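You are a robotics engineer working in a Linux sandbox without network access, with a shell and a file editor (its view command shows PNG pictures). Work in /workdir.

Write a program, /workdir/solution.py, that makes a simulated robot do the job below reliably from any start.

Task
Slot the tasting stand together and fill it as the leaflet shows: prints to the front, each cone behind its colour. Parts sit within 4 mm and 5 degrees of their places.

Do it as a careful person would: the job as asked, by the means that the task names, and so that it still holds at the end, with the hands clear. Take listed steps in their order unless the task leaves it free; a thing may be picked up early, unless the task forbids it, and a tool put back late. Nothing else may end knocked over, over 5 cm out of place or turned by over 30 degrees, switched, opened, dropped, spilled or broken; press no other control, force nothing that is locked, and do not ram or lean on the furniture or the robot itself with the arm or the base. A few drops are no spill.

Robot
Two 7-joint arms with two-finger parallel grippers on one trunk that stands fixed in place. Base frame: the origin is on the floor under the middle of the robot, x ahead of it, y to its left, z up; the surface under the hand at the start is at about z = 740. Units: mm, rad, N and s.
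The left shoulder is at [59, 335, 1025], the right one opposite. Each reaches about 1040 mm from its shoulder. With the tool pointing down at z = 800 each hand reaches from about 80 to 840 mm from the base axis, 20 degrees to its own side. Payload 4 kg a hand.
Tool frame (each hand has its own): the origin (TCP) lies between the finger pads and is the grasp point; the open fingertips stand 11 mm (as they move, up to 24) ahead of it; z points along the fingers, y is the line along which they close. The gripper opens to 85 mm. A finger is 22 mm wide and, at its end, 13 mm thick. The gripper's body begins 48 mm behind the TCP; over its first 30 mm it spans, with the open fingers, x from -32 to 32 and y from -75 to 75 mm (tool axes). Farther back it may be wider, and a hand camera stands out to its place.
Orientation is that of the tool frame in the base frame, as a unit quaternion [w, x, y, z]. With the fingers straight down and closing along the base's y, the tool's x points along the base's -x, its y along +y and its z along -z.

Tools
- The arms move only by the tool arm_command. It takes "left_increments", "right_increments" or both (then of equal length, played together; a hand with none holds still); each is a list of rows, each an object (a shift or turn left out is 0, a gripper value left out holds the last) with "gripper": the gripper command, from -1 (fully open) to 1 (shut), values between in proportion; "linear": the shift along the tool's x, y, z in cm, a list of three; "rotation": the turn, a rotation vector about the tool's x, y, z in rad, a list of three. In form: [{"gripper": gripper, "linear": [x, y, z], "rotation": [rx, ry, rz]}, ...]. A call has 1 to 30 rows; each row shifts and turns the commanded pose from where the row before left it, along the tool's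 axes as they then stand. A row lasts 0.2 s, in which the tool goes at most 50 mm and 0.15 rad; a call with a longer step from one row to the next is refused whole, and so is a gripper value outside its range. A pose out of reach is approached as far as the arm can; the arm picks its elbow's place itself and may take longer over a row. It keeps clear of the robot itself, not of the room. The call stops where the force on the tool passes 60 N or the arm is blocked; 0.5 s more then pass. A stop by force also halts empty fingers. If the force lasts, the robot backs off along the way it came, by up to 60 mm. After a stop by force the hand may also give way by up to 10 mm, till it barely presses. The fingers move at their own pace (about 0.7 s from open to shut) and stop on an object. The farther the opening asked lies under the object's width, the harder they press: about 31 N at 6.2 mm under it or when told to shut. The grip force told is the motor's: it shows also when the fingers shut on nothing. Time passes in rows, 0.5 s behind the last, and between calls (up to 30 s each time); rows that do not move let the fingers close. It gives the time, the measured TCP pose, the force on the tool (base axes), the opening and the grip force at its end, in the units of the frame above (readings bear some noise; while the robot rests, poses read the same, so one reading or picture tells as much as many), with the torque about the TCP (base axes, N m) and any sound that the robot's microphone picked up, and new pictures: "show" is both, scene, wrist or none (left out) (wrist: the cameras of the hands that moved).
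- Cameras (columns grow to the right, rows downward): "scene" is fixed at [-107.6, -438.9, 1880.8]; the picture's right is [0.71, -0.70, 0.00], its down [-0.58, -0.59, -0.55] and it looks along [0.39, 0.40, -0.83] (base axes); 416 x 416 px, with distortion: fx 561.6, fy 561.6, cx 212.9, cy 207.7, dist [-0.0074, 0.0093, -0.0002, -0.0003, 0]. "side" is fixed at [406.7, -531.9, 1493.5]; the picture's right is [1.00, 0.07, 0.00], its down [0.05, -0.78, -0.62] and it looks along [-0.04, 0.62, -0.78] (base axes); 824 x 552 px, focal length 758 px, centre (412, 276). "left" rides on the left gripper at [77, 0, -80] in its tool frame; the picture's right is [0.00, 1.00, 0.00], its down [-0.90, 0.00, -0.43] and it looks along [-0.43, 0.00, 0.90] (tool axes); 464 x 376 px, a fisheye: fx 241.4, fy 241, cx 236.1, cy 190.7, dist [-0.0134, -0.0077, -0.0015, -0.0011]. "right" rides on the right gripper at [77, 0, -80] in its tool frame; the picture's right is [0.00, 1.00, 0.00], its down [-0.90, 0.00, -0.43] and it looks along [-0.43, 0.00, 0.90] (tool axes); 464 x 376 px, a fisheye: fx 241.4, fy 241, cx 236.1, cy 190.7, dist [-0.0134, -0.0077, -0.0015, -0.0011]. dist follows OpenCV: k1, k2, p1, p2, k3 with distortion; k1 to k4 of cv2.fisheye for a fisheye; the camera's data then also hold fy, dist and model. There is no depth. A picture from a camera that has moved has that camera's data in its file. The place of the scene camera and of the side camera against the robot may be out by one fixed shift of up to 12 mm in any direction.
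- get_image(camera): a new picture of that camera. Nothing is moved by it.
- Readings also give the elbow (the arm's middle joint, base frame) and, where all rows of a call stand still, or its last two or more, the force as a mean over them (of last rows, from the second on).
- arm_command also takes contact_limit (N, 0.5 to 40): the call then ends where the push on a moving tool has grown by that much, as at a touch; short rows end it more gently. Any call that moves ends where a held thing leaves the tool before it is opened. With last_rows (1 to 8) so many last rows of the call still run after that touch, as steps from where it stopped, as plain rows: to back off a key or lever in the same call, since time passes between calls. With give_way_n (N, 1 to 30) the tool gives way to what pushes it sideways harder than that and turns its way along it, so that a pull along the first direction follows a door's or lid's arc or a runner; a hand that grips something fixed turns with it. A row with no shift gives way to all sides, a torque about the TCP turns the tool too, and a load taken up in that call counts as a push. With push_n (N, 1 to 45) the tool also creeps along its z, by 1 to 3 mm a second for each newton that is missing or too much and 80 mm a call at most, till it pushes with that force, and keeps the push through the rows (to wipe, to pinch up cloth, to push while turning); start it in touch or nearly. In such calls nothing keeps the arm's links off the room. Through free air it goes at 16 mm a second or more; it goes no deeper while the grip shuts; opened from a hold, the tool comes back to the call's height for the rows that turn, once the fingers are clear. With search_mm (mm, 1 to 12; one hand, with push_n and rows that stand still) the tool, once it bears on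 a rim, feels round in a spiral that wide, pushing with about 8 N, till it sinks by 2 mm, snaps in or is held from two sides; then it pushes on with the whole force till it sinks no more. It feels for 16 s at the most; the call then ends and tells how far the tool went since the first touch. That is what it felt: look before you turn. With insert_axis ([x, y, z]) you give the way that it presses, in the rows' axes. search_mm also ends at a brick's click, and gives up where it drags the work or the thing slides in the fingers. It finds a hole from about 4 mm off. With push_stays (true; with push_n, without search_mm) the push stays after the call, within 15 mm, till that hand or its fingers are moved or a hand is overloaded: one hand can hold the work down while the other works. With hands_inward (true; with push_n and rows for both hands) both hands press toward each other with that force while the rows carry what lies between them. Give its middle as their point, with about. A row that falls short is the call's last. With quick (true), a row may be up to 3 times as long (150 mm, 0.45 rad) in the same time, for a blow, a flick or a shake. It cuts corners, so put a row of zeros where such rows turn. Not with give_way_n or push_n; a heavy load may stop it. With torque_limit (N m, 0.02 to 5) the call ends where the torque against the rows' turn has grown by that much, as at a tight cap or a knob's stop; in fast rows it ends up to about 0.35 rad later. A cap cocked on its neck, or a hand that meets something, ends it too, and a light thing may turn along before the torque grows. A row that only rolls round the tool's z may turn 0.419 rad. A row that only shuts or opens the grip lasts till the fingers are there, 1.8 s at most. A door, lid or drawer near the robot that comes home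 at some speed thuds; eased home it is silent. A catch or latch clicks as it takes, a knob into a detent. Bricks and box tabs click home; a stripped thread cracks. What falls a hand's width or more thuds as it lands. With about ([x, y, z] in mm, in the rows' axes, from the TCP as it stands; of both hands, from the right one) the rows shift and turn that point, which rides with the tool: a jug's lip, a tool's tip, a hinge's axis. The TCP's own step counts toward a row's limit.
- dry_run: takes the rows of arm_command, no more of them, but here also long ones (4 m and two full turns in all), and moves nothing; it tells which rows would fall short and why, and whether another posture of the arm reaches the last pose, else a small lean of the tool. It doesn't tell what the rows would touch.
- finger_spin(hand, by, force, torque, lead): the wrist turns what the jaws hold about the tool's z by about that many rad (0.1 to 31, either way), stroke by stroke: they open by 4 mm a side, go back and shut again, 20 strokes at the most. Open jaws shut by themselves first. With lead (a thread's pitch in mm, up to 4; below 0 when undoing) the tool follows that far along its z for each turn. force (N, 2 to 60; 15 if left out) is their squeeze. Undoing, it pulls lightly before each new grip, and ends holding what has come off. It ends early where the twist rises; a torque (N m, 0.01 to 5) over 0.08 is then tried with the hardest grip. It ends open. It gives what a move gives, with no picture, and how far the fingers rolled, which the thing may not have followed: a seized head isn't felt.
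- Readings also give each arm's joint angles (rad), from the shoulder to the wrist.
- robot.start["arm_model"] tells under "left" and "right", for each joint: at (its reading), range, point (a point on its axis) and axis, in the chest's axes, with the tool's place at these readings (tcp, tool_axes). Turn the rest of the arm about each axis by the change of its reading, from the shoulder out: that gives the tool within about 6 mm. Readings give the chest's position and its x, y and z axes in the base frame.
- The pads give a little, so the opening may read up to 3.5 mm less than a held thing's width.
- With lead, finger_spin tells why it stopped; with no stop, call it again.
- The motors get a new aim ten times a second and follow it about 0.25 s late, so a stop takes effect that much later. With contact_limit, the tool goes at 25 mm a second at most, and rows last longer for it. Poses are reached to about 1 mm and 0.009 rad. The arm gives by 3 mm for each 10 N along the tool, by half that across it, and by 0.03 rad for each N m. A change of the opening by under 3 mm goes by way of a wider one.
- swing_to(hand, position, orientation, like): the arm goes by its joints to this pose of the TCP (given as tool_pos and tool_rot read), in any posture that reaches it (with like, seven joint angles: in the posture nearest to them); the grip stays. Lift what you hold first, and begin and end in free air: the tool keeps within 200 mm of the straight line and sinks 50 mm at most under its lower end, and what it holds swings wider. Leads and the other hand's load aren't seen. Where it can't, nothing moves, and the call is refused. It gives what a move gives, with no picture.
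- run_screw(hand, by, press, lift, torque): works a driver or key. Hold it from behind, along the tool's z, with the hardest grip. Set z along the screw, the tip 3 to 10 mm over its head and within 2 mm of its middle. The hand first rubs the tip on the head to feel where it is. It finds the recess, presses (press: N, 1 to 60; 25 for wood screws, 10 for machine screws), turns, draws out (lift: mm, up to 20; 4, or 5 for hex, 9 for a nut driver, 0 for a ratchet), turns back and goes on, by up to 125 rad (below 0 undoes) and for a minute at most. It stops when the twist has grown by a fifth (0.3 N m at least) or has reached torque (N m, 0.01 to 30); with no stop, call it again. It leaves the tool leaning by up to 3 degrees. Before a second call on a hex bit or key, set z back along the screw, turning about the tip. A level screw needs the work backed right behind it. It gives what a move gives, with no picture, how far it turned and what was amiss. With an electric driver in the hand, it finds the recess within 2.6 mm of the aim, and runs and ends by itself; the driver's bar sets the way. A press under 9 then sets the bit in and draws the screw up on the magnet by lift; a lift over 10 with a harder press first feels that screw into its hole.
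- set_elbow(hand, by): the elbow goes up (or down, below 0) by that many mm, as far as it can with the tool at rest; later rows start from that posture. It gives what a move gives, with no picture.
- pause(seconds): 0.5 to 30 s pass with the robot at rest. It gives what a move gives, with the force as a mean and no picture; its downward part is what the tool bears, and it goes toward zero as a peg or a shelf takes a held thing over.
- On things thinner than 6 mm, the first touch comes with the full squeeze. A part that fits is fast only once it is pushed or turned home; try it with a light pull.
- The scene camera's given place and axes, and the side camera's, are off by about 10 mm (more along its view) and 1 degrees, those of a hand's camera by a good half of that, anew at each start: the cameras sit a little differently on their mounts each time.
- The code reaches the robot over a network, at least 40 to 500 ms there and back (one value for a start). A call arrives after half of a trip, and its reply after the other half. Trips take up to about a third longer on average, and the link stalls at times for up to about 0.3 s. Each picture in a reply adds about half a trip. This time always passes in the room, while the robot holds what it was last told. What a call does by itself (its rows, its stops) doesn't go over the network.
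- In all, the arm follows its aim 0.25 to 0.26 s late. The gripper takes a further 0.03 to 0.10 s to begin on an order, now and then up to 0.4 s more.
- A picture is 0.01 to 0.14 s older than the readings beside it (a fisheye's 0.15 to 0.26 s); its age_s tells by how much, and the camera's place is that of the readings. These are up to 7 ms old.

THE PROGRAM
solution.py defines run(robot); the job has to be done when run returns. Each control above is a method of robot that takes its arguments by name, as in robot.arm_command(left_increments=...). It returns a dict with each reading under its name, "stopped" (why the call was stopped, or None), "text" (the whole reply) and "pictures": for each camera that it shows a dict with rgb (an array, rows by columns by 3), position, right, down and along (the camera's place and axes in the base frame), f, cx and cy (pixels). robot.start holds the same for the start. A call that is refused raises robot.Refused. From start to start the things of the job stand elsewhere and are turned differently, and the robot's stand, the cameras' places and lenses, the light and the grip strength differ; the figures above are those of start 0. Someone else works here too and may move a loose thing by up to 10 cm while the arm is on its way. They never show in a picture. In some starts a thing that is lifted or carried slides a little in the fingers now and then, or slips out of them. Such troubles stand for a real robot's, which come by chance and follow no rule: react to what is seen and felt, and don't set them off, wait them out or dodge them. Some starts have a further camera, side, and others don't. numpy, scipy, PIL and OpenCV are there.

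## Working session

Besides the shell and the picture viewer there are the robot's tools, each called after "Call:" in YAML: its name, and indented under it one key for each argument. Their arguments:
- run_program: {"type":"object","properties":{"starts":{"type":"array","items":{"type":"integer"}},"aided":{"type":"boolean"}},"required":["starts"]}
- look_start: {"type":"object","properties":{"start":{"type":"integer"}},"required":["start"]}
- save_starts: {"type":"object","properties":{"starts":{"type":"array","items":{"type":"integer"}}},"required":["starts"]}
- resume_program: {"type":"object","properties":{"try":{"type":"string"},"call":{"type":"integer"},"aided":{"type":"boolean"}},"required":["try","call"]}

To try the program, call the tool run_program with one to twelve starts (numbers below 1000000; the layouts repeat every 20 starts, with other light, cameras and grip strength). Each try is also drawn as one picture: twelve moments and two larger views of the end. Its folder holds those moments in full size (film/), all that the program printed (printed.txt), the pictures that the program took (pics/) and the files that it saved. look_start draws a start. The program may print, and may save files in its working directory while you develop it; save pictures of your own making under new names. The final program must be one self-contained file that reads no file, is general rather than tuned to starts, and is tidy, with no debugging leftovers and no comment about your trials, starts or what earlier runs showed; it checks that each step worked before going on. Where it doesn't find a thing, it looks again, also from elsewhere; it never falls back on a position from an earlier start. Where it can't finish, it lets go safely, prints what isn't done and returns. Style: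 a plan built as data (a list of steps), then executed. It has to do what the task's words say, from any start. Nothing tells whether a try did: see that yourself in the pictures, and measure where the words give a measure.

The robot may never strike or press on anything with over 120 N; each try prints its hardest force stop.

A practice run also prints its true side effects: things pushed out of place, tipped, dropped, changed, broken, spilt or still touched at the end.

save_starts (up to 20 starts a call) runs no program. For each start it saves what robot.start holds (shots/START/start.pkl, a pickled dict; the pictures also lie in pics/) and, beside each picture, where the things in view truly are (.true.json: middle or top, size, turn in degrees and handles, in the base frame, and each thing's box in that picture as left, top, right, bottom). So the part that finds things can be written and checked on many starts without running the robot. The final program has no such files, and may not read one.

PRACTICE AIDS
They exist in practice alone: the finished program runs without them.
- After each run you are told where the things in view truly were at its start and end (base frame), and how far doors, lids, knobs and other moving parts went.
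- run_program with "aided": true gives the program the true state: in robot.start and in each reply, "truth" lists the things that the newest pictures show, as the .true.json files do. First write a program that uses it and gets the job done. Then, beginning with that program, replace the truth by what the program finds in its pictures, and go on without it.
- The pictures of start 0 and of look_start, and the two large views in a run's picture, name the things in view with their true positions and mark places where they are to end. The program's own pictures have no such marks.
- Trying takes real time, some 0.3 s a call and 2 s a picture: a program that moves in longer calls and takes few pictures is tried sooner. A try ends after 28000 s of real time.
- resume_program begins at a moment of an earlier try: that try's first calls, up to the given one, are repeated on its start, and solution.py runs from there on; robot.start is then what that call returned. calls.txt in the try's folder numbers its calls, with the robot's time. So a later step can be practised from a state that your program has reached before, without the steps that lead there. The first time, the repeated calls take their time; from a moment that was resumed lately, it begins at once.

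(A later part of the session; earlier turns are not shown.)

```bash
cd /workdir; cat dev/p3_vision.py
```

```text
# ---------------------------------------------------------------- seeing

CAMERA_LEAN = 25.5
MOUNT = shift(77, 0, -80) @ turn(y=-CAMERA_LEAN) @ turn(z=90)
MOUNT_PLAY = np.array([8, 8, 12, 0.012, 0.012, 0.012])


def freedom(x, y, z, roll, pitch, yaw):
    """How far a fit may plausibly move a thing along (mm) and about (degrees) its own axes."""
    return np.array([x, y, z, *np.radians([roll, pitch, yaw])])


class Camera:
    """A hand's camera: where it really sits on its mount, and what the table looks like to it."""

    def __init__(self):
        self.mount = MOUNT.copy()
        self.offset = np.eye(4)
        self.white = None


class View:
    """One picture of a hand's camera."""

    def __init__(self, camera, picture):
        self.camera, self.lens = camera, picture
        self.rgb = np.asarray(picture["rgb"], np.float32)
        left, _, right = np.linalg.svd(np.stack([picture[key] for key in ("right", "down", "along")], 1))
        self.given = frame(picture["position"], left @ right)
        self.tool = self.given @ inverse(camera.mount)
        self.robot = Boxes.of([])
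        self._likeness = {}

    @property
    def pose(self):
        return self.given @ self.camera.offset

    @property
    def eye(self):
        return self.pose[:3, 3]

    def pixels_of_rays(self, rays):
        x, y, z = np.moveaxis(rays, -1, 0)
        radius = np.hypot(x, y) + 1e-9
        angle = np.minimum(np.arctan2(radius, z), 1.4)
        bent = angle * np.polyval([*self.lens["dist"][::-1], 1], angle ** 2) / radius
        return np.stack([self.lens["f"] * bent * x + self.lens["cx"],
                         self.lens["fy"] * bent * y + self.lens["cy"]], -1)

    def pixels(self, points):
        return self.pixels_of_rays(carry(inverse(self.pose), points))

    def covers(self, pixels, border=5):
        height, width = self.rgb.shape[:2]
        column, row = np.moveaxis(pixels, -1, 0)
        return ((column > border) & (column < width - 1 - border) & (row > border) & (row < height - 1 - border)
                & (np.hypot(column - self.lens["cx"], row - self.lens["cy"]) < 0.97 * self.lens["f"] - border))

    def table_colour(self):
        points = grid(np.arange(250, 600, 8), np.arange(-400, 400, 8), [TABLE])
        pixels = self.pixels(points)
        colours = sample(self.rgb, pixels[self.covers(pixels)][None])[0]
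        colours = colours[colours.min(1) > 0.68 * colours.max(1)]
        return np.median(colours[colours.sum(1) >= np.percentile(colours.sum(1), 35)], axis=0)

    def likeness(self, paint):
        """For each pixel, from 0 to 1, how much it looks like the paint."""
        if paint == "cone":
            return np.max([self.likeness(colour) for colour in CONE_COLOURS], axis=0)
        if paint not in self._likeness:
            hue, width, saturations, values = PAINTS[paint]
            balanced = (cv2.GaussianBlur(self.rgb, (0, 0), 0.6) / self.camera.white).astype(np.float32)
            h, s, v = cv2.split(cv2.cvtColor(balanced, cv2.COLOR_RGB2HSV))
            margins = [(width - np.abs(wrap(h - hue))) / 5, (s - saturations[0]) / 0.1,
                       (saturations[1] - s) / 0.1, (v - values[0]) / 0.1, (values[1] - v) / 0.1]
            self._likeness[paint] = np.clip(np.min(margins, axis=0) + 0.5, 0, 1).astype(np.float32)
        return self._likeness[paint]

    def share(self, paint, points):
        """The mean likeness of the paint at those of the points that are in sight."""
        pixels = self.pixels(points)
        shown = self.covers(pixels) & ~self.robot.hide(self.eye, points)
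        return float(sample(self.likeness(paint), pixels[shown][None]).mean()) if shown.any() else 0.0

    def mask(self, boxes):
        """For each pixel, whether one of the boxes shows in it."""
        mask = np.zeros(self.rgb.shape[:2], np.float32)
        for corners in carry(inverse(self.pose), boxes.corners):
            if corners[:, 2].min() > 5:
                rays = (corners[:, None] + corners).reshape(-1, 3)
                cv2.fillConvexPoly(mask, cv2.convexHull(np.int32(np.round(self.pixels_of_rays(rays)))), 1)
        return mask

    def novelty(self, paint, known):
        """For each pixel, from -1 to 1, whether it shows the paint where none of the known things explains it.

        Against the table, white shows by being brighter.
        """
        like = self.likeness(paint)
        alike = Boxes.join([self.robot] + [thing.boxes() for thing in known if thing.shape.paint == paint])
        if paint == "white":
            value = cv2.GaussianBlur(self.rgb.mean(2), (0, 0), 1.0)
            usual = cv2.GaussianBlur(value * like, (0, 0), 30) / (cv2.GaussianBlur(like, (0, 0), 30) + 1e-6)
            dark = self.mask(Boxes.join(thing.boxes() for thing in known if thing.shape is not LEAFLET))
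            like = like * np.maximum(np.clip((value / (usual + 1) - 1.02) / 0.06, 0, 1), cv2.erode(dark, None))
        return cv2.GaussianBlur((2 * like - 1) * (1 - self.mask(alike)), (0, 0), 1.5)


def sample(image, pixels):
    pixels = np.ascontiguousarray(pixels, np.float32)
    return cv2.remap(image, pixels, None, cv2.INTER_LINEAR, borderMode=cv2.BORDER_REPLICATE)


def visible_edges(view, thing, others):
    """The thing's edge points that the view shows, in the thing's frame."""
    eye = carry(inverse(thing.pose), view.eye)
    points, tangents, inward, paints = thing.shape.edges(eye)
    world = carry(thing.pose, points)
    keep = view.covers(view.pixels(world))
    keep[keep] = ~view.robot.hide(view.eye, world[keep], 1.0)
    keep[keep] = ~others.hide(view.eye, world[keep], -0.4)
    if isinstance(thing.shape, Board):
        keep[keep] = ~thing.shape.boxes.hide(eye, points[keep], -1.5)
    return points[keep], tangents[keep], inward[keep], paints[keep]


def match_edges(view, thing, edges, reach):
    """Look across each edge, up to reach pixels, for the step in colour that it makes."""
    points, tangents, inward, paints = edges
    here = view.pixels(carry(thing.pose, points))
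    along = unit(view.pixels(carry(thing.pose, points + 0.5 * tangents)) - here)
    normals = np.stack([along[:, 1], -along[:, 0]], 1)
    inside = view.pixels(carry(thing.pose, points + 0.5 * inward)) - here
    normals[(normals * inside).sum(1) > 0] *= -1
    steps = np.arange(-reach - 3, reach + 3.01, 0.5)
    lines = here[:, None] + steps[None, :, None] * normals[:, None]
    profile = sum(sample(view.rgb, lines + aside * along[:, None]) for aside in (-1, 0, 1)) / 3
    contrast = 2 * np.linalg.norm(ndimage.gaussian_filter1d(profile, 1.2, axis=1, order=1), axis=2)
    fitting = np.full(contrast.shape, 0.3)
    for paint in set(paints) - {""}:
        rows = paints == paint
        like = ndimage.uniform_filter1d(sample(view.likeness(paint), lines[rows]), 3, axis=1)
        inner, outer = np.roll(like, 4, axis=1), np.roll(like, -4, axis=1)
        fitting[rows] = 0.03 + 0.2 * inner + np.maximum(inner - outer, 0)
    peak = (contrast >= np.roll(contrast, 1, 1)) & (contrast > np.roll(contrast, -1, 1)) & (np.abs(steps) <= reach)
    score = peak * (contrast > 3) * np.sqrt(contrast) * fitting * np.exp(-0.5 * (steps / (0.8 * reach)) ** 2)
    best, rows = np.clip(score.argmax(1), 1, len(steps) - 2), np.arange(len(points))
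    before, top, after = (contrast[rows, best + k] for k in (-1, 0, 1))
    offsets = steps[best] + 0.25 * np.clip((before - after) / np.minimum(before - 2 * top + after, -1e-6), -2, 2)
    trust = (score[rows, best] > 0) * np.clip(top / 15, 0, 1) * np.clip(0.2 + fitting[rows, best], 0, 1)
    return here + offsets[:, None] * normals, normals, trust


def fit(thing, views, others, play, reaches=(8, 5, 3, 2), cameras=()):
    """Move the thing, and the given cameras on their mounts, until its edges lie on those in the views.

    Returns the share of the edge points that are borne out in each view, and their number.
    """
    prior = thing.pose
    size = 6 + 6 * len(cameras)
    spread = np.concatenate([play] + [MOUNT_PLAY] * len(cameras))
    support = []
    for reach in reaches:
        matches = []
        for view in views:
            edges = visible_edges(view, thing, others)
            matches.append((edges[0], *match_edges(view, thing, edges, reach)) if len(edges[0]) else None)
        for scale in (0.5 * reach, 0.35 * reach, 0.22 * reach, 0.22 * reach):
            normal = np.diag(spread ** -2.0)
            drift = [to_twist(inverse(prior) @ thing.pose)] + [to_twist(camera.offset) for camera in cameras]
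            pull = -normal @ np.concatenate(drift)
            support = []
            for view, match in zip(views, matches):
                if match is None:
                    support.append((0.0, 0))
                    continue
                points, found, normals, trust = match
                relative = inverse(view.pose) @ thing.pose
                rays = carry(relative, points)
                here = view.pixels_of_rays(rays)
                errors = ((found - here) * normals).sum(1)
                slopes = np.stack([((view.pixels_of_rays(rays + 0.01 * axis) - here) * normals).sum(1) / 0.01
                                   for axis in np.eye(3)], 1)
                own = slopes @ relative[:3, :3]
                jacobian = np.zeros((len(points), size))
                jacobian[:, :6] = np.hstack([own, np.cross(points, own)])
                if view.camera in cameras:
                    first = 6 + 6 * cameras.index(view.camera)
                    jacobian[:, first:first + 6] = -np.hstack([slopes, np.cross(rays, slopes)])
                weights = trust / (1 + (errors / scale) ** 2) ** 2 / (2 * scale) ** 2
                normal += jacobian.T @ (weights[:, None] * jacobian)
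                pull += jacobian.T @ (weights * errors)
                support.append((float(np.mean((trust > 0.1) & (np.abs(errors) < 0.9))), len(points)))
            step = np.linalg.solve(normal, pull)
            thing.pose = thing.pose @ from_twist(step[:6])
            for index, camera in enumerate(cameras):
                camera.offset = camera.offset @ from_twist(step[6 + 6 * index:12 + 6 * index])
    return support


def evidence(support):
    """How many edge points are borne out over all views."""
    return sum(share * count for share, count in support)


def overall(support):
    """The share of edge points borne out over all views; very few points count for less."""
    return evidence(support) / max(sum(count for _, count in support), 20)


def peaks(views, marks, area, yaws, others=None, pitch=4.0):
    """The places on the table where the marks (points, paint, weight) agree best with the views: (score, pose)."""
    pad = int(max(np.hypot(*points[:, :2].T).max() for points, _, _ in marks) / pitch) + 2
    xs = np.arange(area[0] - pad * pitch, area[1] + pad * pitch, pitch)
    ys = np.arange(area[2] - pad * pitch, area[3] + pad * pitch, pitch)
    maps = {}
    for points, paint, _ in marks:
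        for height in set(np.round(points[:, 2])):
            if (paint, height) not in maps:
                maps[paint, height] = ground_map(views, paint, xs, ys, TABLE + height, others)
    scores = np.zeros((len(yaws), len(xs) - 2 * pad, len(ys) - 2 * pad), np.float32)
    for score, yaw in zip(scores, yaws):
        for points, paint, weight in marks:
            cells = np.round(carry(turn(z=yaw), points)[:, :2] / pitch).astype(int) + pad
            for (i, j), height in zip(cells, np.round(points[:, 2])):
                score += weight / len(points) * maps[paint, height][i:i + score.shape[0], j:j + score.shape[1]]
    apart = int(24 / pitch)
    while True:
        k, i, j = np.unravel_index(scores.argmax(), scores.shape)
        yield float(scores[k, i, j]), shift(xs[i + pad], ys[j + pad], TABLE) @ turn(z=yaws[k])
        scores[:, max(i - apart, 0):i + apart + 1, max(j - apart, 0):j + apart + 1] = -1


def search(*arguments):
    return next(peaks(*arguments))


def ground_map(views, paint, xs, ys, height, others):
    """The likeness of a paint over a level grid, as a mean of the views that see each cell."""
    points = grid(xs, ys, [height])
    coarse = grid(xs[::3], ys[::3], [height])
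    total, count = np.zeros((len(xs), len(ys)), np.float32), 0.3
    for view in views:
        hidden = Boxes.join([view.robot] + ([others] if others else [])).hide(view.eye, coarse)
        hidden = np.kron(hidden.reshape(len(xs[::3]), -1), np.ones((3, 3), bool))[:len(xs), :len(ys)]
        pixels = view.pixels(points).reshape(len(xs), len(ys), 2)
        shown = view.covers(pixels) & ~hidden
        total += shown * sample(view.likeness(paint), pixels)
        count = count + shown
    return (total / count).astype(np.float32)


def hunt(views, shape, known, point, random):
    """Poses of any tilt near a point in which the shape's outline fits the views: random ones, improved by steps."""
    centre = (shape.boxes.corners.min((0, 1)) + shape.boxes.corners.max((0, 1))) / 2
    points, _, inward, paints = shape.edges(centre + 2000 * shape.normal)
    inward = inward - np.outer(inward @ shape.normal, shape.normal)
    usable = np.flatnonzero(np.isin(paints, ("", shape.paint)) & (np.linalg.norm(inward, axis=1) > 0.7))
    usable = usable[::max(1, len(usable) // 36)]
    points, inward = points[usable] - centre, unit(inward[usable])
    marks = np.vstack([points + 4 * inward, points - 6 * inward]).astype(np.float32)
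    weights = np.repeat([1.0, -1.0], len(points)) / len(points) / len(views)
    maps = [view.novelty(shape.paint, known) for view in views]

    def lowest(turns):
        return (turns[:, 2] @ points.T).min(1)

    def rate(turns, places):
        world = np.float32(marks @ turns.transpose(0, 2, 1) + places[:, None])
        scores = sum(sample(image, view.pixels(world)) @ weights for view, image in zip(views, maps))
        return scores - np.maximum(TABLE - 3 - places[:, 2] - lowest(turns), 0) / 20

    starts, count = [], 10000
    for _ in range(20):
        angles = random.uniform(-180, 180, (count, 3))
        angles[:, 1] = random.normal(0, 10, count)
        turns = Rotation.from_euler("ZYX", angles, degrees=True).as_matrix()
        places = np.column_stack([point[:2] + random.normal(0, 100, (count, 2)),
                                  TABLE - lowest(turns) + 110 * random.random(count) ** 3])
        best = np.argsort(-rate(turns, places))[:12]
        starts.append((turns[best], places[best]))
    turns, places = map(np.concatenate, zip(*starts))
    tries, rows = 24, np.arange(len(turns))
    for spread in np.geomspace(10, 0.7, 30):
        steps = random.normal(0, spread, (len(rows), tries, 6)) * (random.random((len(rows), tries, 6)) < 0.6)
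        steps[:, 0] = 0
        twists = Rotation.from_rotvec(np.radians(steps[..., 3:].reshape(-1, 3))).as_matrix()
        turns, places = np.repeat(turns, tries, 0) @ twists, (places[:, None] + steps[..., :3]).reshape(-1, 3)
        scores = rate(turns, places)
        best = rows * tries + scores.reshape(-1, tries).argmax(1)
        turns, places, scores = turns[best], places[best], scores[best]
    found = []
    for k in np.argsort(-scores):
        if len(found) < 10 and all(np.abs(marks @ (turns[k] - turns[j]).T + places[k] - places[j]).max() > 12
                                   for j in found):
            found.append(k)
    dbg('   hunt', scores[found].round(2))
    return [frame(places[k], turns[k]) @ shift(*-centre) for k in found], centre


def rim(half_x, half_y, height, step=20):
    """Points round a level rectangle."""
    xs, ys = (np.linspace(-half, half, int(2 * half / step) + 1) for half in (half_x, half_y))
    return np.vstack([grid(xs, [-half_y, half_y], [height]), grid([-half_x, half_x], ys, [height])])


def disc(radius, height, count=8):
    return ring(radius, height, np.arange(count) * 2 * np.pi / count)[0]


def on_leaflet(xs, ups):
    return carry(turn(x=-LEAFLET_LEAN), grid(xs, [0], ups))


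PLINTH_MARKS = [(rim(127, 81, PLINTH_TOP, 30), "brown", 0.6), (rim(60, 40, PLINTH_TOP, 40), "brown", 0.4),
                (rim(148, 102, PLINTH_TOP / 2, 30), "brown", -0.8)]
SHELF_MARKS = [(grid(np.arange(-125, 126, 25), [-20, 20], [20]), "wood", 0.7),
               (grid([-104, -53, 0, 53, 104], [0], [20]), "wood", 0.3),
               (grid(HOLES, [-6, 6], [20]), "wood", -0.5), (rim(140, 35, 20, 30), "wood", -0.6)]
SIGN_MARKS = [(grid(np.arange(-120, 121, 24), [0], [36, 124]), "red", 0.6),
              (grid([-124, 124], [0], [36, 60, 84, 104]), "red", 0.4),
              (grid([-142, 142], [0], [36, 60, 84, 104]), "red", -0.4),
              (grid(np.arange(-60, 61, 30), [-42, -84], [84]), "wood", 0.4)]
POT_MARKS = [(np.vstack([disc(6, 48), disc(4, 54, 4)]), "picks", 1.0), (disc(22, 44, 12), "picks", -1.2),
             (np.vstack([disc(22, 44, 12), disc(10, 0, 6)]), "white", 0.4)]
LEAFLET_MARKS = [(np.vstack([on_leaflet(np.linspace(60, 152, 6), [18, 74]), on_leaflet([-125, -105, -80], [35]),
                             on_leaflet([-115, -95, -75], [68])]), "ink", 1.0),
                 (np.vstack([on_leaflet([-170, -45, -15, 15, 42, 172], [18, 35, 68]),
                             on_leaflet([70, 100, 130], [2])]), "ink", -1.2)]


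def cone_marks(colour):
    """A cone in the carrier shows its colour on its flank from some side, and nothing of it further out."""
    return [(disc(10, 93), colour, 1.0), (disc(2, 36, 4), colour, 0.4), (disc(36, 104, 12), colour, -1.0)]
```

```bash
cd /workdir; cat dev/p4_arm.py
```

```text
# ---------------------------------------------------------------- the arms

FULL_OPENING = 85.0
LONGEST_REACH = 722.0
ROW_TURN = 0.14
SLIDE = 18.0
HOVER = SLIDE + 8
LOW_THINGS, TALL_THINGS, CEILING = TABLE + 55, TABLE + 140, TABLE + 420
ROBOT = Boxes.of([(-90, 70, -70, 70, TABLE, 1900)] + [(0, 120, y - 60, y + 60, TABLE, 940) for y in (-330, 330)])
TABLE_TOP = Boxes.of([(-200, 1200, -1200, 1200, TABLE - 100, TABLE)])


class Trouble(Exception):
    """A step didn't work out."""


class Blocked(Trouble):
    """A hand met something on its way."""


class Moved(Trouble):
    """A thing isn't where it was last seen."""

    def __init__(self, name):
        super().__init__("the %s isn't where it was" % name)
        self.name = name


def pointing(position, yaw, lean=0.0):
    """A tool pose with the fingers down, leaning by lean towards the heading yaw."""
    return shift(*position) @ turn(z=yaw) @ turn(y=180 - lean)


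def finger_reach(opening):
    """How far the fingertips stand ahead of the TCP."""
    return math.sqrt(57.1 ** 2 - (opening / 2 - 4.9) ** 2) - 32.8


def gripper_value(opening):
    return float(np.clip(1 - 2 * opening / FULL_OPENING, -1, 1))


def gripper_boxes(opening):
    half, tip = opening / 2, finger_reach(opening)
    spans = [(-32, 32, -60, 60, -78, -48), (-40, 40, -46, 46, -170, -78), (-58, -28, -22, 22, -127, -82),
             (38, 88, -48, 48, -185, -128), (84, 100, -22, 22, -125, -86)]
    for side in (-1, 1):
        spans += [(-11, 11, side * half, side * (half + 13), tip - 28, tip),
                  (-14, 14, side * half, side * (half + 32), tip - 58, tip - 28),
                  (-19, 19, side * 8, side * (half + 14), -48, tip - 50),
                  (-18, 18, side * 56, side * 78, -97, -35)]
    return Boxes.join([Boxes.of(spans), Boxes.of([(-17, 17, -17, 17, -36, -2)]).at(MOUNT)])


def between(start, end, yaw=None, step=30.0):
    """Poses along a straight line, turning by yaw about the vertical and by the rest as the tool leans."""
    if yaw is None:
        yaw = swing_angle(start, end)
    rest = rotation_vector(inverse(start) @ turn(z=-yaw) @ end)
    line = end[:3, 3] - start[:3, 3]
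    count = max(1, math.ceil(np.linalg.norm(line) / step),
                math.ceil((abs(math.radians(yaw)) + np.linalg.norm(rest)) / ROW_TURN))
    return [frame(start[:3, 3] + share * line, (turn(z=share * yaw) @ start)[:3, :3] @ rotation_matrix(share * rest))
            for share in np.arange(1, count + 1) / count]


def swing_angle(start, end):
    return wrap(math.degrees(math.atan2(end[1, 1], end[0, 1]) - math.atan2(start[1, 1], start[0, 1])))


def rows_through(start, poses):
    rows = []
    for pose in poses:
        twist = to_twist(inverse(start) @ pose)
        rows.append({"linear": (twist[:3] / 10).tolist(), "rotation": twist[3:].tolist()})
        start = pose
    return rows


class Arm:
    """One arm: its kinematics, its latest readings and what it holds."""

    def __init__(self, name, start):
        model = start["arm_model"][name]
        chest = frame(start["chest position"], np.array(start["chest axes"]).T)
        self.name, self.side = name, 1 if name == "left" else -1
        self.axes = unit(model["axis"]) @ chest[:3, :3].T
        self.points = carry(chest, model["point"])
        self.rest, self.limits = np.array(model["at"]), np.array(model["range"])
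        self.rest_tool = chest @ frame(model["tcp"], np.array(model["tool_axes"]).T)
        self.wrist = carry(inverse(self.rest_tool), self.points[5])
        self.camera = Camera()
        self.bias = np.zeros(3)
        self.load = self.kind = self.grip = self.source = None
        self.read(start)
        self.mount_readings = []

    def read(self, reply):
        w, x, y, z = reply[self.name + "_tool_rot"]
        self.reading = np.array(reply[self.name + "_tool_pos"], float)
        self.tool = frame(self.reading + self.bias, Rotation.from_quat([x, y, z, w]).as_matrix())
        self.joints = np.array(reply[self.name + "_joint angles"], float)
        self.opening = float(reply[self.name + "_grip_width"])
        self.force = np.array(reply[self.name + "_force"], float)
        if self.load:
            self.load.pose = self.tool @ inverse(self.grip)

    def chain(self, joints):
        """The tool's pose, and a point and the axis of each joint."""
        rotation, origin = np.eye(3), np.zeros(3)
        points, axes = np.empty((7, 3)), np.empty((7, 3))
        for index, (point, axis, angle) in enumerate(zip(self.points, self.axes, joints - self.rest)):
            points[index], axes[index] = rotation @ point + origin, rotation @ axis
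            rotation = rotation @ rotation_matrix(axis * angle)
            origin = points[index] - rotation @ point
        return frame(origin, rotation) @ self.rest_tool, points, axes

    def follow(self, joints, goal, rounds=3, fixed=None):
        """The joints after the least motion that brings the tool to the goal, or None."""
        for _ in range(rounds + 1):
            tool, points, axes = self.chain(joints)
            error = np.concatenate([(goal[:3, 3] - tool[:3, 3]) / 300,
                                    cv2.Rodrigues(goal[:3, :3] @ tool[:3, :3].T)[0][:, 0]])
            if np.linalg.norm(error) < 0.004:
                return joints
            jacobian = np.vstack([np.cross(axes, tool[:3, 3] - points).T / 300, axes.T])
            if fixed is not None:
                jacobian[:, fixed] = 0
            step = jacobian.T @ np.linalg.solve(jacobian @ jacobian.T + 1e-4 * np.eye(6), error)
            joints = joints + step / max(1.0, np.abs(step).max() / 0.5)
        return None

    def stretch(self, tool):
        """The distance from the shoulder to the wrist."""
        return float(np.linalg.norm(carry(tool, self.wrist) - self.points[1]))

    def to_limits(self, joints):
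        return float(min((joints - self.limits[:, 0]).min(), (self.limits[:, 1] - joints).min()))

    def posture(self, tool):
        """The joints for a tool pose with the elbow straight up, or None."""
        if not 270 < self.stretch(tool) < LONGEST_REACH:
            return None
        towards = carry(tool, self.wrist) - self.points[1]
        joints = np.array([math.atan2(towards[1], towards[0]) * self.axes[0, 2], 0.6, 0, 1.3, 0, 1.2, 0])
        joints[6] = math.radians(swing_angle(self.chain(joints)[0], tool)) * np.sign(self.chain(joints)[2][6, 2])
        joints = self.follow(joints, tool, 25, fixed=2)
        if joints is None:
            return None
        joints = np.radians(wrap(np.degrees(joints)))
        return joints if self.to_limits(joints) > 0.12 else None

    def links(self, joints):
        tool, points, _ = self.chain(joints)
        return Boxes.join([Boxes.around(points[1], points[3], 50), Boxes.around(points[3], points[5], 48),
                           Boxes.around(points[5], carry(tool, (0, 0, -200)), 44)])

    def boxes(self):
        return Boxes.join([self.links(self.joints), gripper_boxes(self.opening).at(self.tool)])


class Cell:
    """The robot and what it knows of the things around it."""

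    def __init__(self, robot):
        self.robot = robot
        self.arms = [Arm(name, robot.start) for name in ("left", "right")]
        self.things = {}
        self.placed = set()
        self.homes = {}  # where the parts waited that have left their places
        self.random = np.random.default_rng(0)
        self.calibrated = False

    def other(self, arm):
        return self.arms[arm is self.arms[0]]

    def holder(self):
        return next((arm for arm in self.arms if arm.load), None)

    def things_but(self, names):
        return [thing for name, thing in self.things.items() if name not in names]

    def obstacles(self, *ignored):
        return Boxes.join([ROBOT, TABLE_TOP]
                          + [thing.boxes() for thing in self.things.values() if thing not in ignored])

    def screens(self, *ignored):
        """What may stand in the way of a camera."""
        return Boxes.join(thing.boxes() for thing in self.things.values()
                          if thing not in ignored and thing.name not in ("leaflet", "unseen things"))

    def take(self, reply):
        for arm in self.arms:
            arm.read(reply)
        return reply

    def check_loads(self):
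        for arm in self.arms:
            if arm.load and arm.opening < 0.4 * arm.kind.width:
                part, arm.load = arm.load, None
                part.pose = shift(z=TABLE - part.boxes().corners[..., 2].min()) @ part.pose
                raise Trouble("the %s slipped out of the hand" % part.name)

    def look(self, arm):
        """A picture from the hand at rest; the camera's place also tells the small error of the tool's reading."""
        reply = self.take(self.robot.arm_command(**{arm.name + "_increments": [{}] * 2}, show="wrist"))
        self.check_loads()
        picture = reply["pictures"][arm.name]
        if not self.calibrated:
            arm.mount_readings.append(arm.tool[:3, :3].T @ (picture["position"] - arm.reading))
            arm.camera.mount[:3, 3] = np.mean(arm.mount_readings[-4:], axis=0)
        view = View(arm.camera, picture)
        arm.bias = view.tool[:3, 3] - arm.reading
        arm.read(reply)
        if arm.camera.white is None:
            arm.camera.white = view.table_colour()
        view.robot = Boxes.join([gripper_boxes(arm.opening).at(arm.tool), self.other(arm).boxes()])
        return view

    # ---- moves

    def command(self, arm, rows, **options):
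        """Play the rows; returns why they were stopped, or None."""
        for first in range(0, len(rows), 30):
            reply = self.take(self.robot.arm_command(**{arm.name + "_increments": rows[first:first + 30]}, **options))
            self.check_loads()
            if reply["stopped"]:
                return reply["stopped"]
        return None

    def straight(self, arm, goal, step=30.0, **options):
        return self.command(arm, rows_through(arm.tool, between(arm.tool, goal, step=step)) + [{}, {}], **options)

    def nudge(self, arm, offset, step=5.0, **options):
        """Shift the commanded pose by an offset in base axes."""
        count = max(1, math.ceil(np.linalg.norm(offset) / step))
        row = {"linear": (arm.tool[:3, :3].T @ np.asarray(offset, float) / count / 10).tolist()}
        return self.command(arm, [row] * count + [{}, {}], **options)

    def settle(self, arm, goal, tolerance, point=(0, 0, 0)):
        """Go to a nearby pose, then take out the error left at a point of the tool by small shifts alone."""
        distance, angle = gap(arm.tool, goal)
        stopped = (distance > 3 or angle > 0.5) and self.straight(arm, goal, 8.0, contact_limit=6)
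        for _ in range(4):
            if stopped or np.linalg.norm(arm.force) > 8:
                raise Blocked("the %s hand met something" % arm.name)
            error = carry(goal, point) - carry(arm.tool, point)
            if np.linalg.norm(error[:2]) < tolerance and abs(error[2]) < 3 * tolerance:
                return
            stopped = self.nudge(arm, error, contact_limit=6)

    def set_opening(self, arm, opening):
        self.command(arm, [{"gripper": gripper_value(opening)}, {}])

    def open_safely(self, arm, opening):
        """Set the opening, first taking the hand away if the fingers would have no room."""
        if abs(arm.opening - opening) > 2:
            around = Boxes.join([self.obstacles(), self.other(arm).boxes()])
            if gripper_boxes(opening).at(arm.tool).clearance(around) < 4:
                self.park(arm)
            self.set_opening(arm, opening)

    # ---- routes

    def margins(self, arm, joints, tool, hand, obstacles, rival):
        """How far the hand keeps from the obstacles, the forearm from the things, and both from the other arm."""
        moved, links = hand.at(tool), arm.links(joints)
        return np.array([moved.clearance(obstacles, 10), links[1:].clearance(obstacles[len(ROBOT.centres):], 10),
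                         Boxes.join([moved, links]).clearance(rival, 15)])

    def trace(self, arm, joints, poses, scene, least):
        """The joints at the end of the poses, or None if a limit or an obstacle is in the way."""
        track, spare = [], min(0.03, arm.to_limits(joints) - 0.02)
        for pose in poses:
            joints = arm.follow(joints, pose, 5) if arm.stretch(pose) < LONGEST_REACH + 6 else None
            if joints is None or arm.to_limits(joints) < spare:
                return None
            track.append(joints)
        if all(np.all(self.margins(arm, angles, pose, *scene) >= least) for pose, angles in zip(poses, track)):
            return joints
        return None

    def route(self, arm, goal, floor):
        """The poses of a way up, across over the floor height and down to the goal, or None."""
        start, hand = arm.tool, self.hand_boxes(arm)
        obstacles = self.obstacles(arm.load)
        scene = hand, obstacles, self.other(arm).boxes()
        beneath = Boxes.join([obstacles, Boxes.of([(150, 1200, -1200, 1200, TABLE, floor)])])
        rises = sorted(((up, down) for up in range(0, 271, 30) for down in range(0, 271, 30)), key=sum)
        least = self.margins(arm, arm.joints, start, *scene) - 2
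        least[0] = min(least[0], hand.at(goal).clearance(obstacles) - 2)
        yaw, heads = swing_angle(start, goal), {}
        for up, down in rises:
            first, last = shift(z=up) @ start, shift(z=down) @ goal
            if (arm.stretch(last) > LONGEST_REACH or last[2, 3] > max(CEILING, goal[2, 3])
                    or first[2, 3] > max(CEILING, start[2, 3])
                    or min(hand.at(pose).clearance(beneath) for pose in (first, last)) < 10):
                continue
            if up not in heads:
                head = between(start, first) if up else []
                heads[up] = head, self.trace(arm, arm.joints, head, scene, least)
            head, raised = heads[up]
            if raised is None:
                continue
            for turning in (yaw, yaw - math.copysign(360, yaw)):
                across = between(first, last, turning)
                if any(hand.at(pose).clearance(beneath) < 10 for pose in across[::-3]):
                    break
                arrived = self.trace(arm, raised, across, scene, (8, *least[1:]))
                tail = between(last, goal) if down else []
                if arrived is not None and self.trace(arm, arrived, tail, scene, least) is not None:
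                    return head + across + tail
        return None

    def hand_boxes(self, arm):
        """The hand and its load, with room for the load to slide down between the pads."""
        hand = gripper_boxes(arm.opening)
        if not arm.load:
            return hand
        return Boxes.join([hand] + [arm.load.shape.boxes.at(inverse(arm.grip) @ shift(z=-slide))
                                    for slide in (0, SLIDE)])

    def try_travel(self, arm, goal):
        poses = next(filter(None, (self.route(arm, goal, floor) for floor in (TALL_THINGS, LOW_THINGS))), None)
        if poses is None:
            return False
        if self.command(arm, rows_through(arm.tool, poses) + [{}, {}]):
            raise Blocked("the %s arm didn't get through" % arm.name)
        return gap(arm.tool, goal)[0] < 12

    def travel(self, arm, goal):
        """Go to a pose through free air, if need be with the other arm parked and by way of the own parking place."""
        if self.try_travel(arm, goal):
            return
        other = self.other(arm)
        if not any(self.park(mover) and self.try_travel(arm, goal) for mover in (other, arm, other)):
            raise Trouble("no free way for the %s arm" % arm.name)

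    def park(self, arm):
        """Take the arm out to its own side, high up and with its wrist unwound; tells whether it got there."""
        places = [np.array([x, arm.side * y, 1090.0]) for x, y in ((290, 640), (400, 560), (450, 400))]
        if np.linalg.norm(arm.tool[:3, 3] - places[0]) > 20:
            yaws = [180 + arm.side * 50 + extra for extra in (0, -60, 60, -120, 120)]
            if not any(self.try_travel(arm, pointing(place, yaw)) for place in places for yaw in yaws):
                return False
        self.raise_elbow(arm)
        return True

    def raise_elbow(self, arm):
        joints = arm.posture(arm.tool)
        if joints is not None and abs(arm.joints[2]) > 0.3 and abs(joints[6] - arm.joints[6]) < 2:
            x, y, z, w = Rotation.from_matrix(arm.tool[:3, :3]).as_quat()
            try:
                self.take(self.robot.swing_to(hand=arm.name, position=arm.reading.tolist(),
                                              orientation=[w, x, y, z], like=joints.tolist()))
            except self.robot.Refused:
                pass

    def aim(self, arm, target, distance, yaw, lean):
        """The tool pose from which the camera sees the target a little over the picture's middle."""
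        tool = pointing((0, 0, 0), yaw, lean)
        tool[:3, 3] = np.asarray(target) - carry(tool @ MOUNT, (0, -0.1 * distance, distance))
        return tool

    def is_free(self, arm, tool, margin=15.0):
        joints = arm.posture(tool)
        if joints is None:
            return False
        hand = self.hand_boxes(arm).at(tool)
        return (hand.clearance(self.obstacles(arm.load)) > margin
                and Boxes.join([hand, arm.links(joints)]).clearance(self.other(arm).boxes()) > 25)

    def go_to_any(self, arm, poses, movers):
        """Go to the first of the poses that the arm can get to, parking the movers in turn while there is none."""
        for mover in (*movers, None):
            free = list(islice((tool for tool in poses if self.is_free(arm, tool)), 5))
            if any(self.try_travel(arm, tool) for tool in free):
                return True
            if mover and (free or mover is not arm):
                self.park(mover)
        return False
```

```bash
cd /workdir; cat dev/p5_survey.py
```

```text
# ---------------------------------------------------------------- finding the things

WORK_AREA = (180, 760, -520, 520)
RACK_PITCH = 42.0
RACK_BOARDS = ("sign board", "rear side board", "front side board", "label rail")
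CARRIER_HOLES = (-113.5, -37.8, 37.8, 113.5)
ON_TABLE = freedom(10, 10, 0.02, 0.002, 0.002, 5)
IN_RACK = freedom(8, 3, 1, 3, 0.3, 2)
UPRIGHT = freedom(8, 8, 1.5, 1, 1, 0.01)
ANY_WAY = freedom(8, 8, 8, 6, 6, 6)


def around(pose, reach):
    x, y = pose[:2, 3]
    return x - reach, x + reach, y - reach, y + reach


def borne_out(cell, thing, views, play, guesses=(), least=0.55, reaches=(8, 5, 3, 2)):
    """Fit the thing from its pose and, unless that does well, from other guesses too.

    If the views bear out none of the fits, the thing keeps its pose.
    """
    before, screens = thing.pose, cell.screens(thing)
    best, found = 0.0, before
    for guess in [before, *guesses]:
        thing.pose = guess
        support = fit(thing, views, screens, play, reaches)
        score = evidence(support) * (1 if guess is before else 0.85)
        if overall(support) >= least and score > best:
            best, found = score, thing.pose
        if guess is before and overall(support) > 0.8:
            break
    thing.pose = found
    return best > 0


def look_over(cell, point, yaw=0.0):
    """A view from high above a point of the table, with the free hand that gets there best."""
    point = np.array([point[0], point[1], TABLE])
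    for arm in sorted(cell.arms, key=lambda arm: -arm.side * point[1]):
        if not arm.load:
            cell.open_safely(arm, FULL_OPENING)
            towards = unit((arm.points[1] - point) * (1, 1, 0))
            poses = [shift(*(closer * towards)) @ cell.aim(arm, point, distance, yaw + extra, -10)
                     for closer in (0, 60, 120, 180) for distance in (400, 350) for extra in (0, 30, -30)]
            if cell.go_to_any(arm, poses, (cell.other(arm), arm)):
                return [cell.look(arm)]
    return []


def look_at(cell, point, bearing, distance=260.0):
    """A slanting view of a point by a free hand, along a bearing (degrees) or close to it."""
    for arm in sorted(cell.arms, key=lambda arm: -arm.side * point[1]):
        if not arm.load:
            cell.open_safely(arm, FULL_OPENING)
            poses = [cell.aim(arm, point, distance + further, bearing + extra + flip, lean)
                     for extra in (0, 25, -25, 50, -50) for further in (0, 50)
                     for flip, lean in ((0, 20), (0, 8), (180, -58))]
            if cell.go_to_any(arm, poses, (cell.other(arm), arm)):
                return [cell.look(arm)]
    return []


def look_around(cell, thing, bearing=55):
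    """Two slanting views of a thing, one from either side."""
    point = np.array([*thing.pose[:2, 3], max(thing.pose[2, 3], TABLE + 50)])
    return look_at(cell, point, bearing, 300) + look_at(cell, point, -bearing, 300)


def overview(cell):
    """A view of the table from high above with each hand."""
    for arm in cell.arms:
        cell.set_opening(arm, FULL_OPENING)
    views = []
    for arm in sorted(cell.arms, key=lambda arm: arm.side * arm.tool[1, 3]):
        poses = [pointing((400, arm.side * y, 1080), yaw, -10) for y in (190, 250) for yaw in (0, 20, -20)]
        cell.go_to_any(arm, poses, (arm,))
        views.append(cell.look(arm))
    return views


def find_plinth(cell, views, area):
    """The plinth, turned the way that its slots and pocket bear out best, and what stands on it."""
    known = cell.things.get("plinth")
    others = cell.screens(known, *(cell.things[name] for name in cell.placed))
    score, pose = search(views, PLINTH_MARKS, area, range(0, 180, 4), others)
    if score < 0.25:
        return []
    ways = [Thing("plinth", PLINTH, pose @ turn(z=angle)) for angle in (0, 180)]
    support = {way: overall(fit(way, views, others, ON_TABLE, (10, 6, 4, 2))) for way in ways}
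    plinth = min(ways, key=lambda way: gap(way.pose, known.pose)[1]) if cell.placed else max(ways, key=support.get)
    if cell.calibrated and support[plinth] < 0.3:
        return []
    return [plinth] + [cell.things[name].moved(plinth.pose @ inverse(known.pose)) for name in cell.placed]


def far_edge(plinth):
    return plinth.pose[0, 3] + plinth.boxes().extents[0, 0]


def find_leaflet(cell, views, area):
    score, pose = search(views, LEAFLET_MARKS, area, range(-98, -81, 4), cell.screens())
    return [Thing("leaflet", LEAFLET, pose)] if score > 0.4 else []


def find_rack(cell, views, area):
    """The rack and the boards still in it, from the sign at its back."""
    waiting = [name for name in RACK_BOARDS if name not in cell.homes]
    marks = SIGN_MARKS if "rear side board" in waiting else SIGN_MARKS[:-1]
    score, pose = search(views, marks, area, range(-180, 180, 4))
    if score < 0.55:
        return []
    sign = Thing("sign board", SIGN, pose @ shift(z=THICK))
    rack = RACK.boxes.at(pose @ shift(y=-1.5 * RACK_PITCH))
    if overall(fit(sign, views, rack, freedom(8, 8, 1, 0.5, 0.3, 4))) < 0.3:
        return []
    found = sign.pose @ shift(0, -1.5 * RACK_PITCH, -THICK)
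    if "rack" in cell.things:
        before = cell.things["rack"].pose
        found = min((found, sign.pose @ turn(z=180) @ shift(0, -1.5 * RACK_PITCH, -THICK)),
                    key=lambda way: gap(way, before)[1])
        return [cell.things[name].moved(found @ inverse(before)) for name in waiting + ["rack"]]
    shapes = (SIGN, SIDE, SIDE, make_rail(CONE_COLOURS))
    return [Thing("rack", RACK, found)] + [Thing(name, shape, sign.pose @ shift(y=-row * RACK_PITCH))
                                           for row, (name, shape) in enumerate(zip(RACK_BOARDS, shapes))]


def find_shelf(cell, views, area):
    score, pose = search(views, SHELF_MARKS, area, range(0, 180, 3))
    if score < 0.45:
        return []
    shelf = Thing("cone shelf", SHELF, pose @ shift(z=14))
    others = cell.screens(cell.things.get("cone shelf"), cell.things.get("shelf rest"))
    if overall(fit(shelf, views, others, ON_TABLE)) < 0.35:
        return []
    return [shelf, Thing("shelf rest", SHELF_REST, shelf.pose @ shift(z=-14))]


def find_cones(cell, views, area):
    """The carrier, by the row of cones still in it, and which cone stands where."""
    colours = [colour for colour in CONE_COLOURS if colour + " cone" not in cell.homes]
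    known = cell.things.get("carrier")
    others = cell.screens(known, *(cell.things.get(colour + " cone") for colour in colours))
    if known:
        holes = [(inverse(known.pose) @ cell.things[colour + " cone"].pose)[0, 3] for colour in colours]
        yaws = heading(known.pose) + (np.arange(-45, 46, 3) if len(holes) > 1 else np.zeros(1))
    else:
        holes, yaws = CARRIER_HOLES, range(0, 180, 3)
    row = [(points + (x, 0, 0), paint, weight / len(holes))
           for x in holes for points, paint, weight in cone_marks("cone")]
    score, carrier = search(views, row, area, yaws, others)
    table = [[search(views, cone_marks(colour), around(carrier @ shift(x), 8), [0], others, 2.0) for x in holes]
             for colour in colours]
    order = max(permutations(range(len(holes))), key=lambda order: sum(row[k][0] for row, k in zip(table, order)))
    cones = [Thing(colour + " cone", Cone(colour), row[k][1] @ shift(z=85 - CONE_SUNK))
             for colour, row, k in zip(colours, table, order)]
    supports = [fit(cone, views, others, UPRIGHT, (8, 6, 4, 3)) for cone in cones]
    if score < 0.4 or overall(sum(supports, [])) < 0.5:
        return []
    places, weights = np.take(holes, order), np.array([evidence(support) + 1 for support in supports])
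    along, across = np.array([(inverse(carrier) @ cone.pose)[:2, 3] for cone in cones]).T
    slope, aside = np.polyfit(places, across, 1, w=weights) if len(cones) > 1 else (0.0, across[0])
    carrier = carrier @ shift(np.average(along - places, weights=weights ** 2), aside) @ turn(z=math.degrees(slope))
    for cone, x in zip(cones, places):
        cone.pose = carrier @ shift(x, 0, 85 - CONE_SUNK)
    return cones + [Thing("carrier", CARRIER, carrier)]


def find_pot(cell, views, area):
    """Of the places where something like toothpicks shows, the one where the pot's edges do too."""
    others = cell.screens(cell.things.get("toothpick pot"))
    best, found = 0.0, []
    for score, pose in islice(peaks(views, POT_MARKS, area, [0], others), 6):
        pot = Thing("toothpick pot", Pot(), pose)
        support = overall(fit(pot, views, others, UPRIGHT, (5, 3, 2)))
        dbg('   pot?', round(score, 2), round(support, 2), pose[:2, 3])
        if score > 0.5 and support > 0.52 and score * support ** 2 > best:
            best, found = score * support ** 2, [pot]
    return found


def locate(cell, name, finder, views, area):
    """Find a thing and those that go with it; while it doesn't show, add views from other places."""
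    x0, x1, y0, y1 = area
    for along, across, yaw in ((0.5, 0.75, 0), (0.5, 0.25, 0), (0.75, 0.5, 60), (0.25, 0.5, -60), (None,) * 3):
        found = finder(cell, views, area) if views else []
        if found:
            cell.things.update((thing.name, thing) for thing in found)
            return
        if yaw is not None:
            views += look_over(cell, (x0 + along * (x1 - x0), y0 + across * (y1 - y0)), yaw)
    raise Trouble("can't find the " + name)


def calibrate(cell):
    """Look at the plinth from all sides with each hand, and so learn where the cameras really sit."""
    plinth, views = cell.things["plinth"], []
    middle = carry(plinth.pose, (0, 0, PLINTH_TOP))
    for arm in cell.arms:
        cell.park(cell.other(arm))
        towards = unit((arm.points[1] - middle) * (1, 1, 0))
        for yaw, lean, aside in ((0, 15, 0), (90, -25, 0), (180, -10, 90), (180, 10, -90), (270, -20, 0)):
            target = middle + carry(turn(z=yaw), (0, aside, 0))
            poses = [shift(*(closer * towards)) @ cell.aim(arm, target, distance, yaw + extra, lean)
                     for closer in (0, 50, 100, 150) for distance in (255, 285) for extra in (0, -20, 20)]
            if cell.go_to_any(arm, poses, (arm,)):
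                views.append(cell.look(arm))
    cameras, start, results = [arm.camera for arm in cell.arms], plinth.pose, []
    for angle in (0, 180):
        plinth.pose = start @ turn(z=angle)
        for camera in cameras:
            camera.offset = np.eye(4)
        support = fit(plinth, views, Boxes.of([]), freedom(20, 20, 0.1, 0.01, 0.01, 5),
                      (36, 28, 20, 14, 9, 5, 3, 2, 1.5), cameras)
        results.append((support, plinth.pose, [camera.offset for camera in cameras]))
    support, plinth.pose, offsets = max(results, key=lambda result: overall(result[0]))
    agreeing = [view.camera for view, (share, count) in zip(views, support) if share > 0.6 and count > 40]
    cell.calibrated = all(agreeing.count(camera) >= 3 for camera in cameras)
    for camera, offset in zip(cameras, offsets):
        camera.offset = offset if cell.calibrated else np.eye(4)
    if not cell.calibrated:
        raise Trouble("the pictures of the plinth don't agree")
    return views


def read_prints(cell):
    """Turn the rail's and the sign's frames so that their prints are in front; returns the labels' order."""
    rack, rail, sign = (cell.things[name] for name in ("rack", "label rail", "sign board"))
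    views = look_at(cell, carry(rack.pose, (0, 0, 60)), heading(rack.pose) + 90)
    before = sign.pose
    borne_out(cell, sign, views, freedom(8, 8, 0.3, 0.1, 0.1, 3))
    for name in ("rack", *RACK_BOARDS[1:]):
        cell.things[name].pose = sign.pose @ inverse(before) @ cell.things[name].pose
    views = [view for view in views if unit(carry(inverse(rail.pose), view.eye))[1] < -0.25]

    def shares(part, paint, xs, zs):
        return max((view.share(paint, carry(part.pose, grid(xs, [-THICK / 2], zs))) for view in views), default=0.0)

    labels = np.array([[shares(rail, colour, x + np.arange(-15, 16, 5), (28, 33, 38)) for x in HOLES]
                       for colour in CONE_COLOURS])
    plain, lettered = (shares(sign, paint, np.arange(-90, 91, 2), np.arange(92, 112, 2)) for paint in ("red", "gold"))
    dbg('labels', labels.round(2).tolist(), 'sign', plain, lettered)
    if plain > 0.9 and lettered < 0.01:
        sign.pose = sign.pose @ turn(z=180)
    if views and labels.max() < 0.15:
        rail.pose = rail.pose @ turn(z=180)
    order = max(permutations(range(4)), key=lambda rows: labels[rows, range(4)].sum())
    colours = [CONE_COLOURS[row] for row in order] if labels[order, range(4)].mean() > 0.3 else CONE_COLOURS
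    rail.shape = make_rail(colours)
    return colours


def survey(cell):
    """Find all the things of the job, starting afresh if that fails; returns the labels' order."""
    for tries_left in (2, 1, 0):
        try:
            find_all(cell)
            return read_prints(cell)
        except Trouble:
            dbg('TROUBLE survey')
            if not tries_left:
                raise
            for arm in cell.arms:
                cell.park(arm)


def find_all(cell):
    cell.things = {"unseen things": Thing("unseen things", UNSEEN, np.eye(4))}
    views = overview(cell)
    locate(cell, "plinth", find_plinth, views, WORK_AREA)
    x, y = far_edge(cell.things["plinth"]), cell.things["plinth"].pose[1, 3]
    cell.things["leaflet"] = Thing("leaflet", LEAFLET, shift(x + 20, y, TABLE) @ turn(z=-90))
    views += calibrate(cell)
    x, y = far_edge(cell.things["plinth"]), cell.things["plinth"].pose[1, 3]
    cell.things.update((thing.name, thing) for thing in find_leaflet(cell, views, (x, x + 200, y - 120, y + 120)))
    for name, finder in (("board rack", find_rack), ("cone shelf", find_shelf), ("cones", find_cones),
                         ("toothpick pot", find_pot)):
        locate(cell, name, finder, views, WORK_AREA)
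    del cell.things["unseen things"]


def match_stray(cell, part, views, point, guesses):
    """Put the part in the pose near a point that the views bear out best; tells whether there is one."""
    screens = cell.screens(part)
    poses, centre = hunt(views, part.shape, cell.things_but([part.name]), point, cell.random)
    flips = [shift(*centre) @ flip @ shift(*-centre) for flip in (turn(), turn(x=180), turn(y=180), turn(z=180))]
    best = 0.0
    for guess in [*guesses, *(pose @ flip for pose in poses for flip in flips)]:
        trial = Thing(part.name, part.shape, guess)
        support = fit(trial, views, screens, ANY_WAY, (6, 4, 3, 2))
        score = evidence(support) * overall(support) ** 2 * (1 + 0.1 * trial.pose[2, 2])
        if overall(support) > 0.55 and score > best:
            best, part.pose = score, trial.pose
    return best > 0


def find_stray(cell, part, seat):
    """Look for a part that may lie in any way, first where it was last known; returns the views that show it."""
    home = cell.homes[part.name]
    guesses = [part.pose, seat] + [home @ shift(x) for x in range(-36, 37, 12)]
    for x, y in (part.pose[:2, 3], home[:2, 3], (330, 0), (600, 150), (600, -150), (330, 300), (330, -300)):
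        for arm in cell.arms:
            cell.park(arm)
        point = np.array([x, y, TABLE + 30])
        views = look_over(cell, point)
        for bearing in (0, 70, -70):
            views += look_at(cell, point, bearing, 330)
        dbg('STRAY', part.name, [view.id for view in views], point)
        if views and match_stray(cell, part, views, point, guesses):
            dbg('FOUND', part.name, part.boxes().corners.mean((0, 1)), part.pose[:3, 2])
            return views
    raise Trouble("can't find the " + part.name)


def find_again(cell, name):
    """Look for a thing, from above and from two sides, first near the place where it was last seen."""
    finders = {"plinth": find_plinth, "cone shelf": find_shelf, "toothpick pot": find_pot}
    finder = finders.get(name, find_rack if name in RACK_BOARDS else find_cones)
    thing = cell.things[{find_rack: "rack", find_cones: "carrier"}.get(finder, name)]
    views = look_over(cell, thing.pose[:2, 3]) + look_around(cell, thing)
    try:
        locate(cell, name, finder, views, around(thing.pose, 170))
    except Trouble:
        locate(cell, name, finder, views, WORK_AREA)
```

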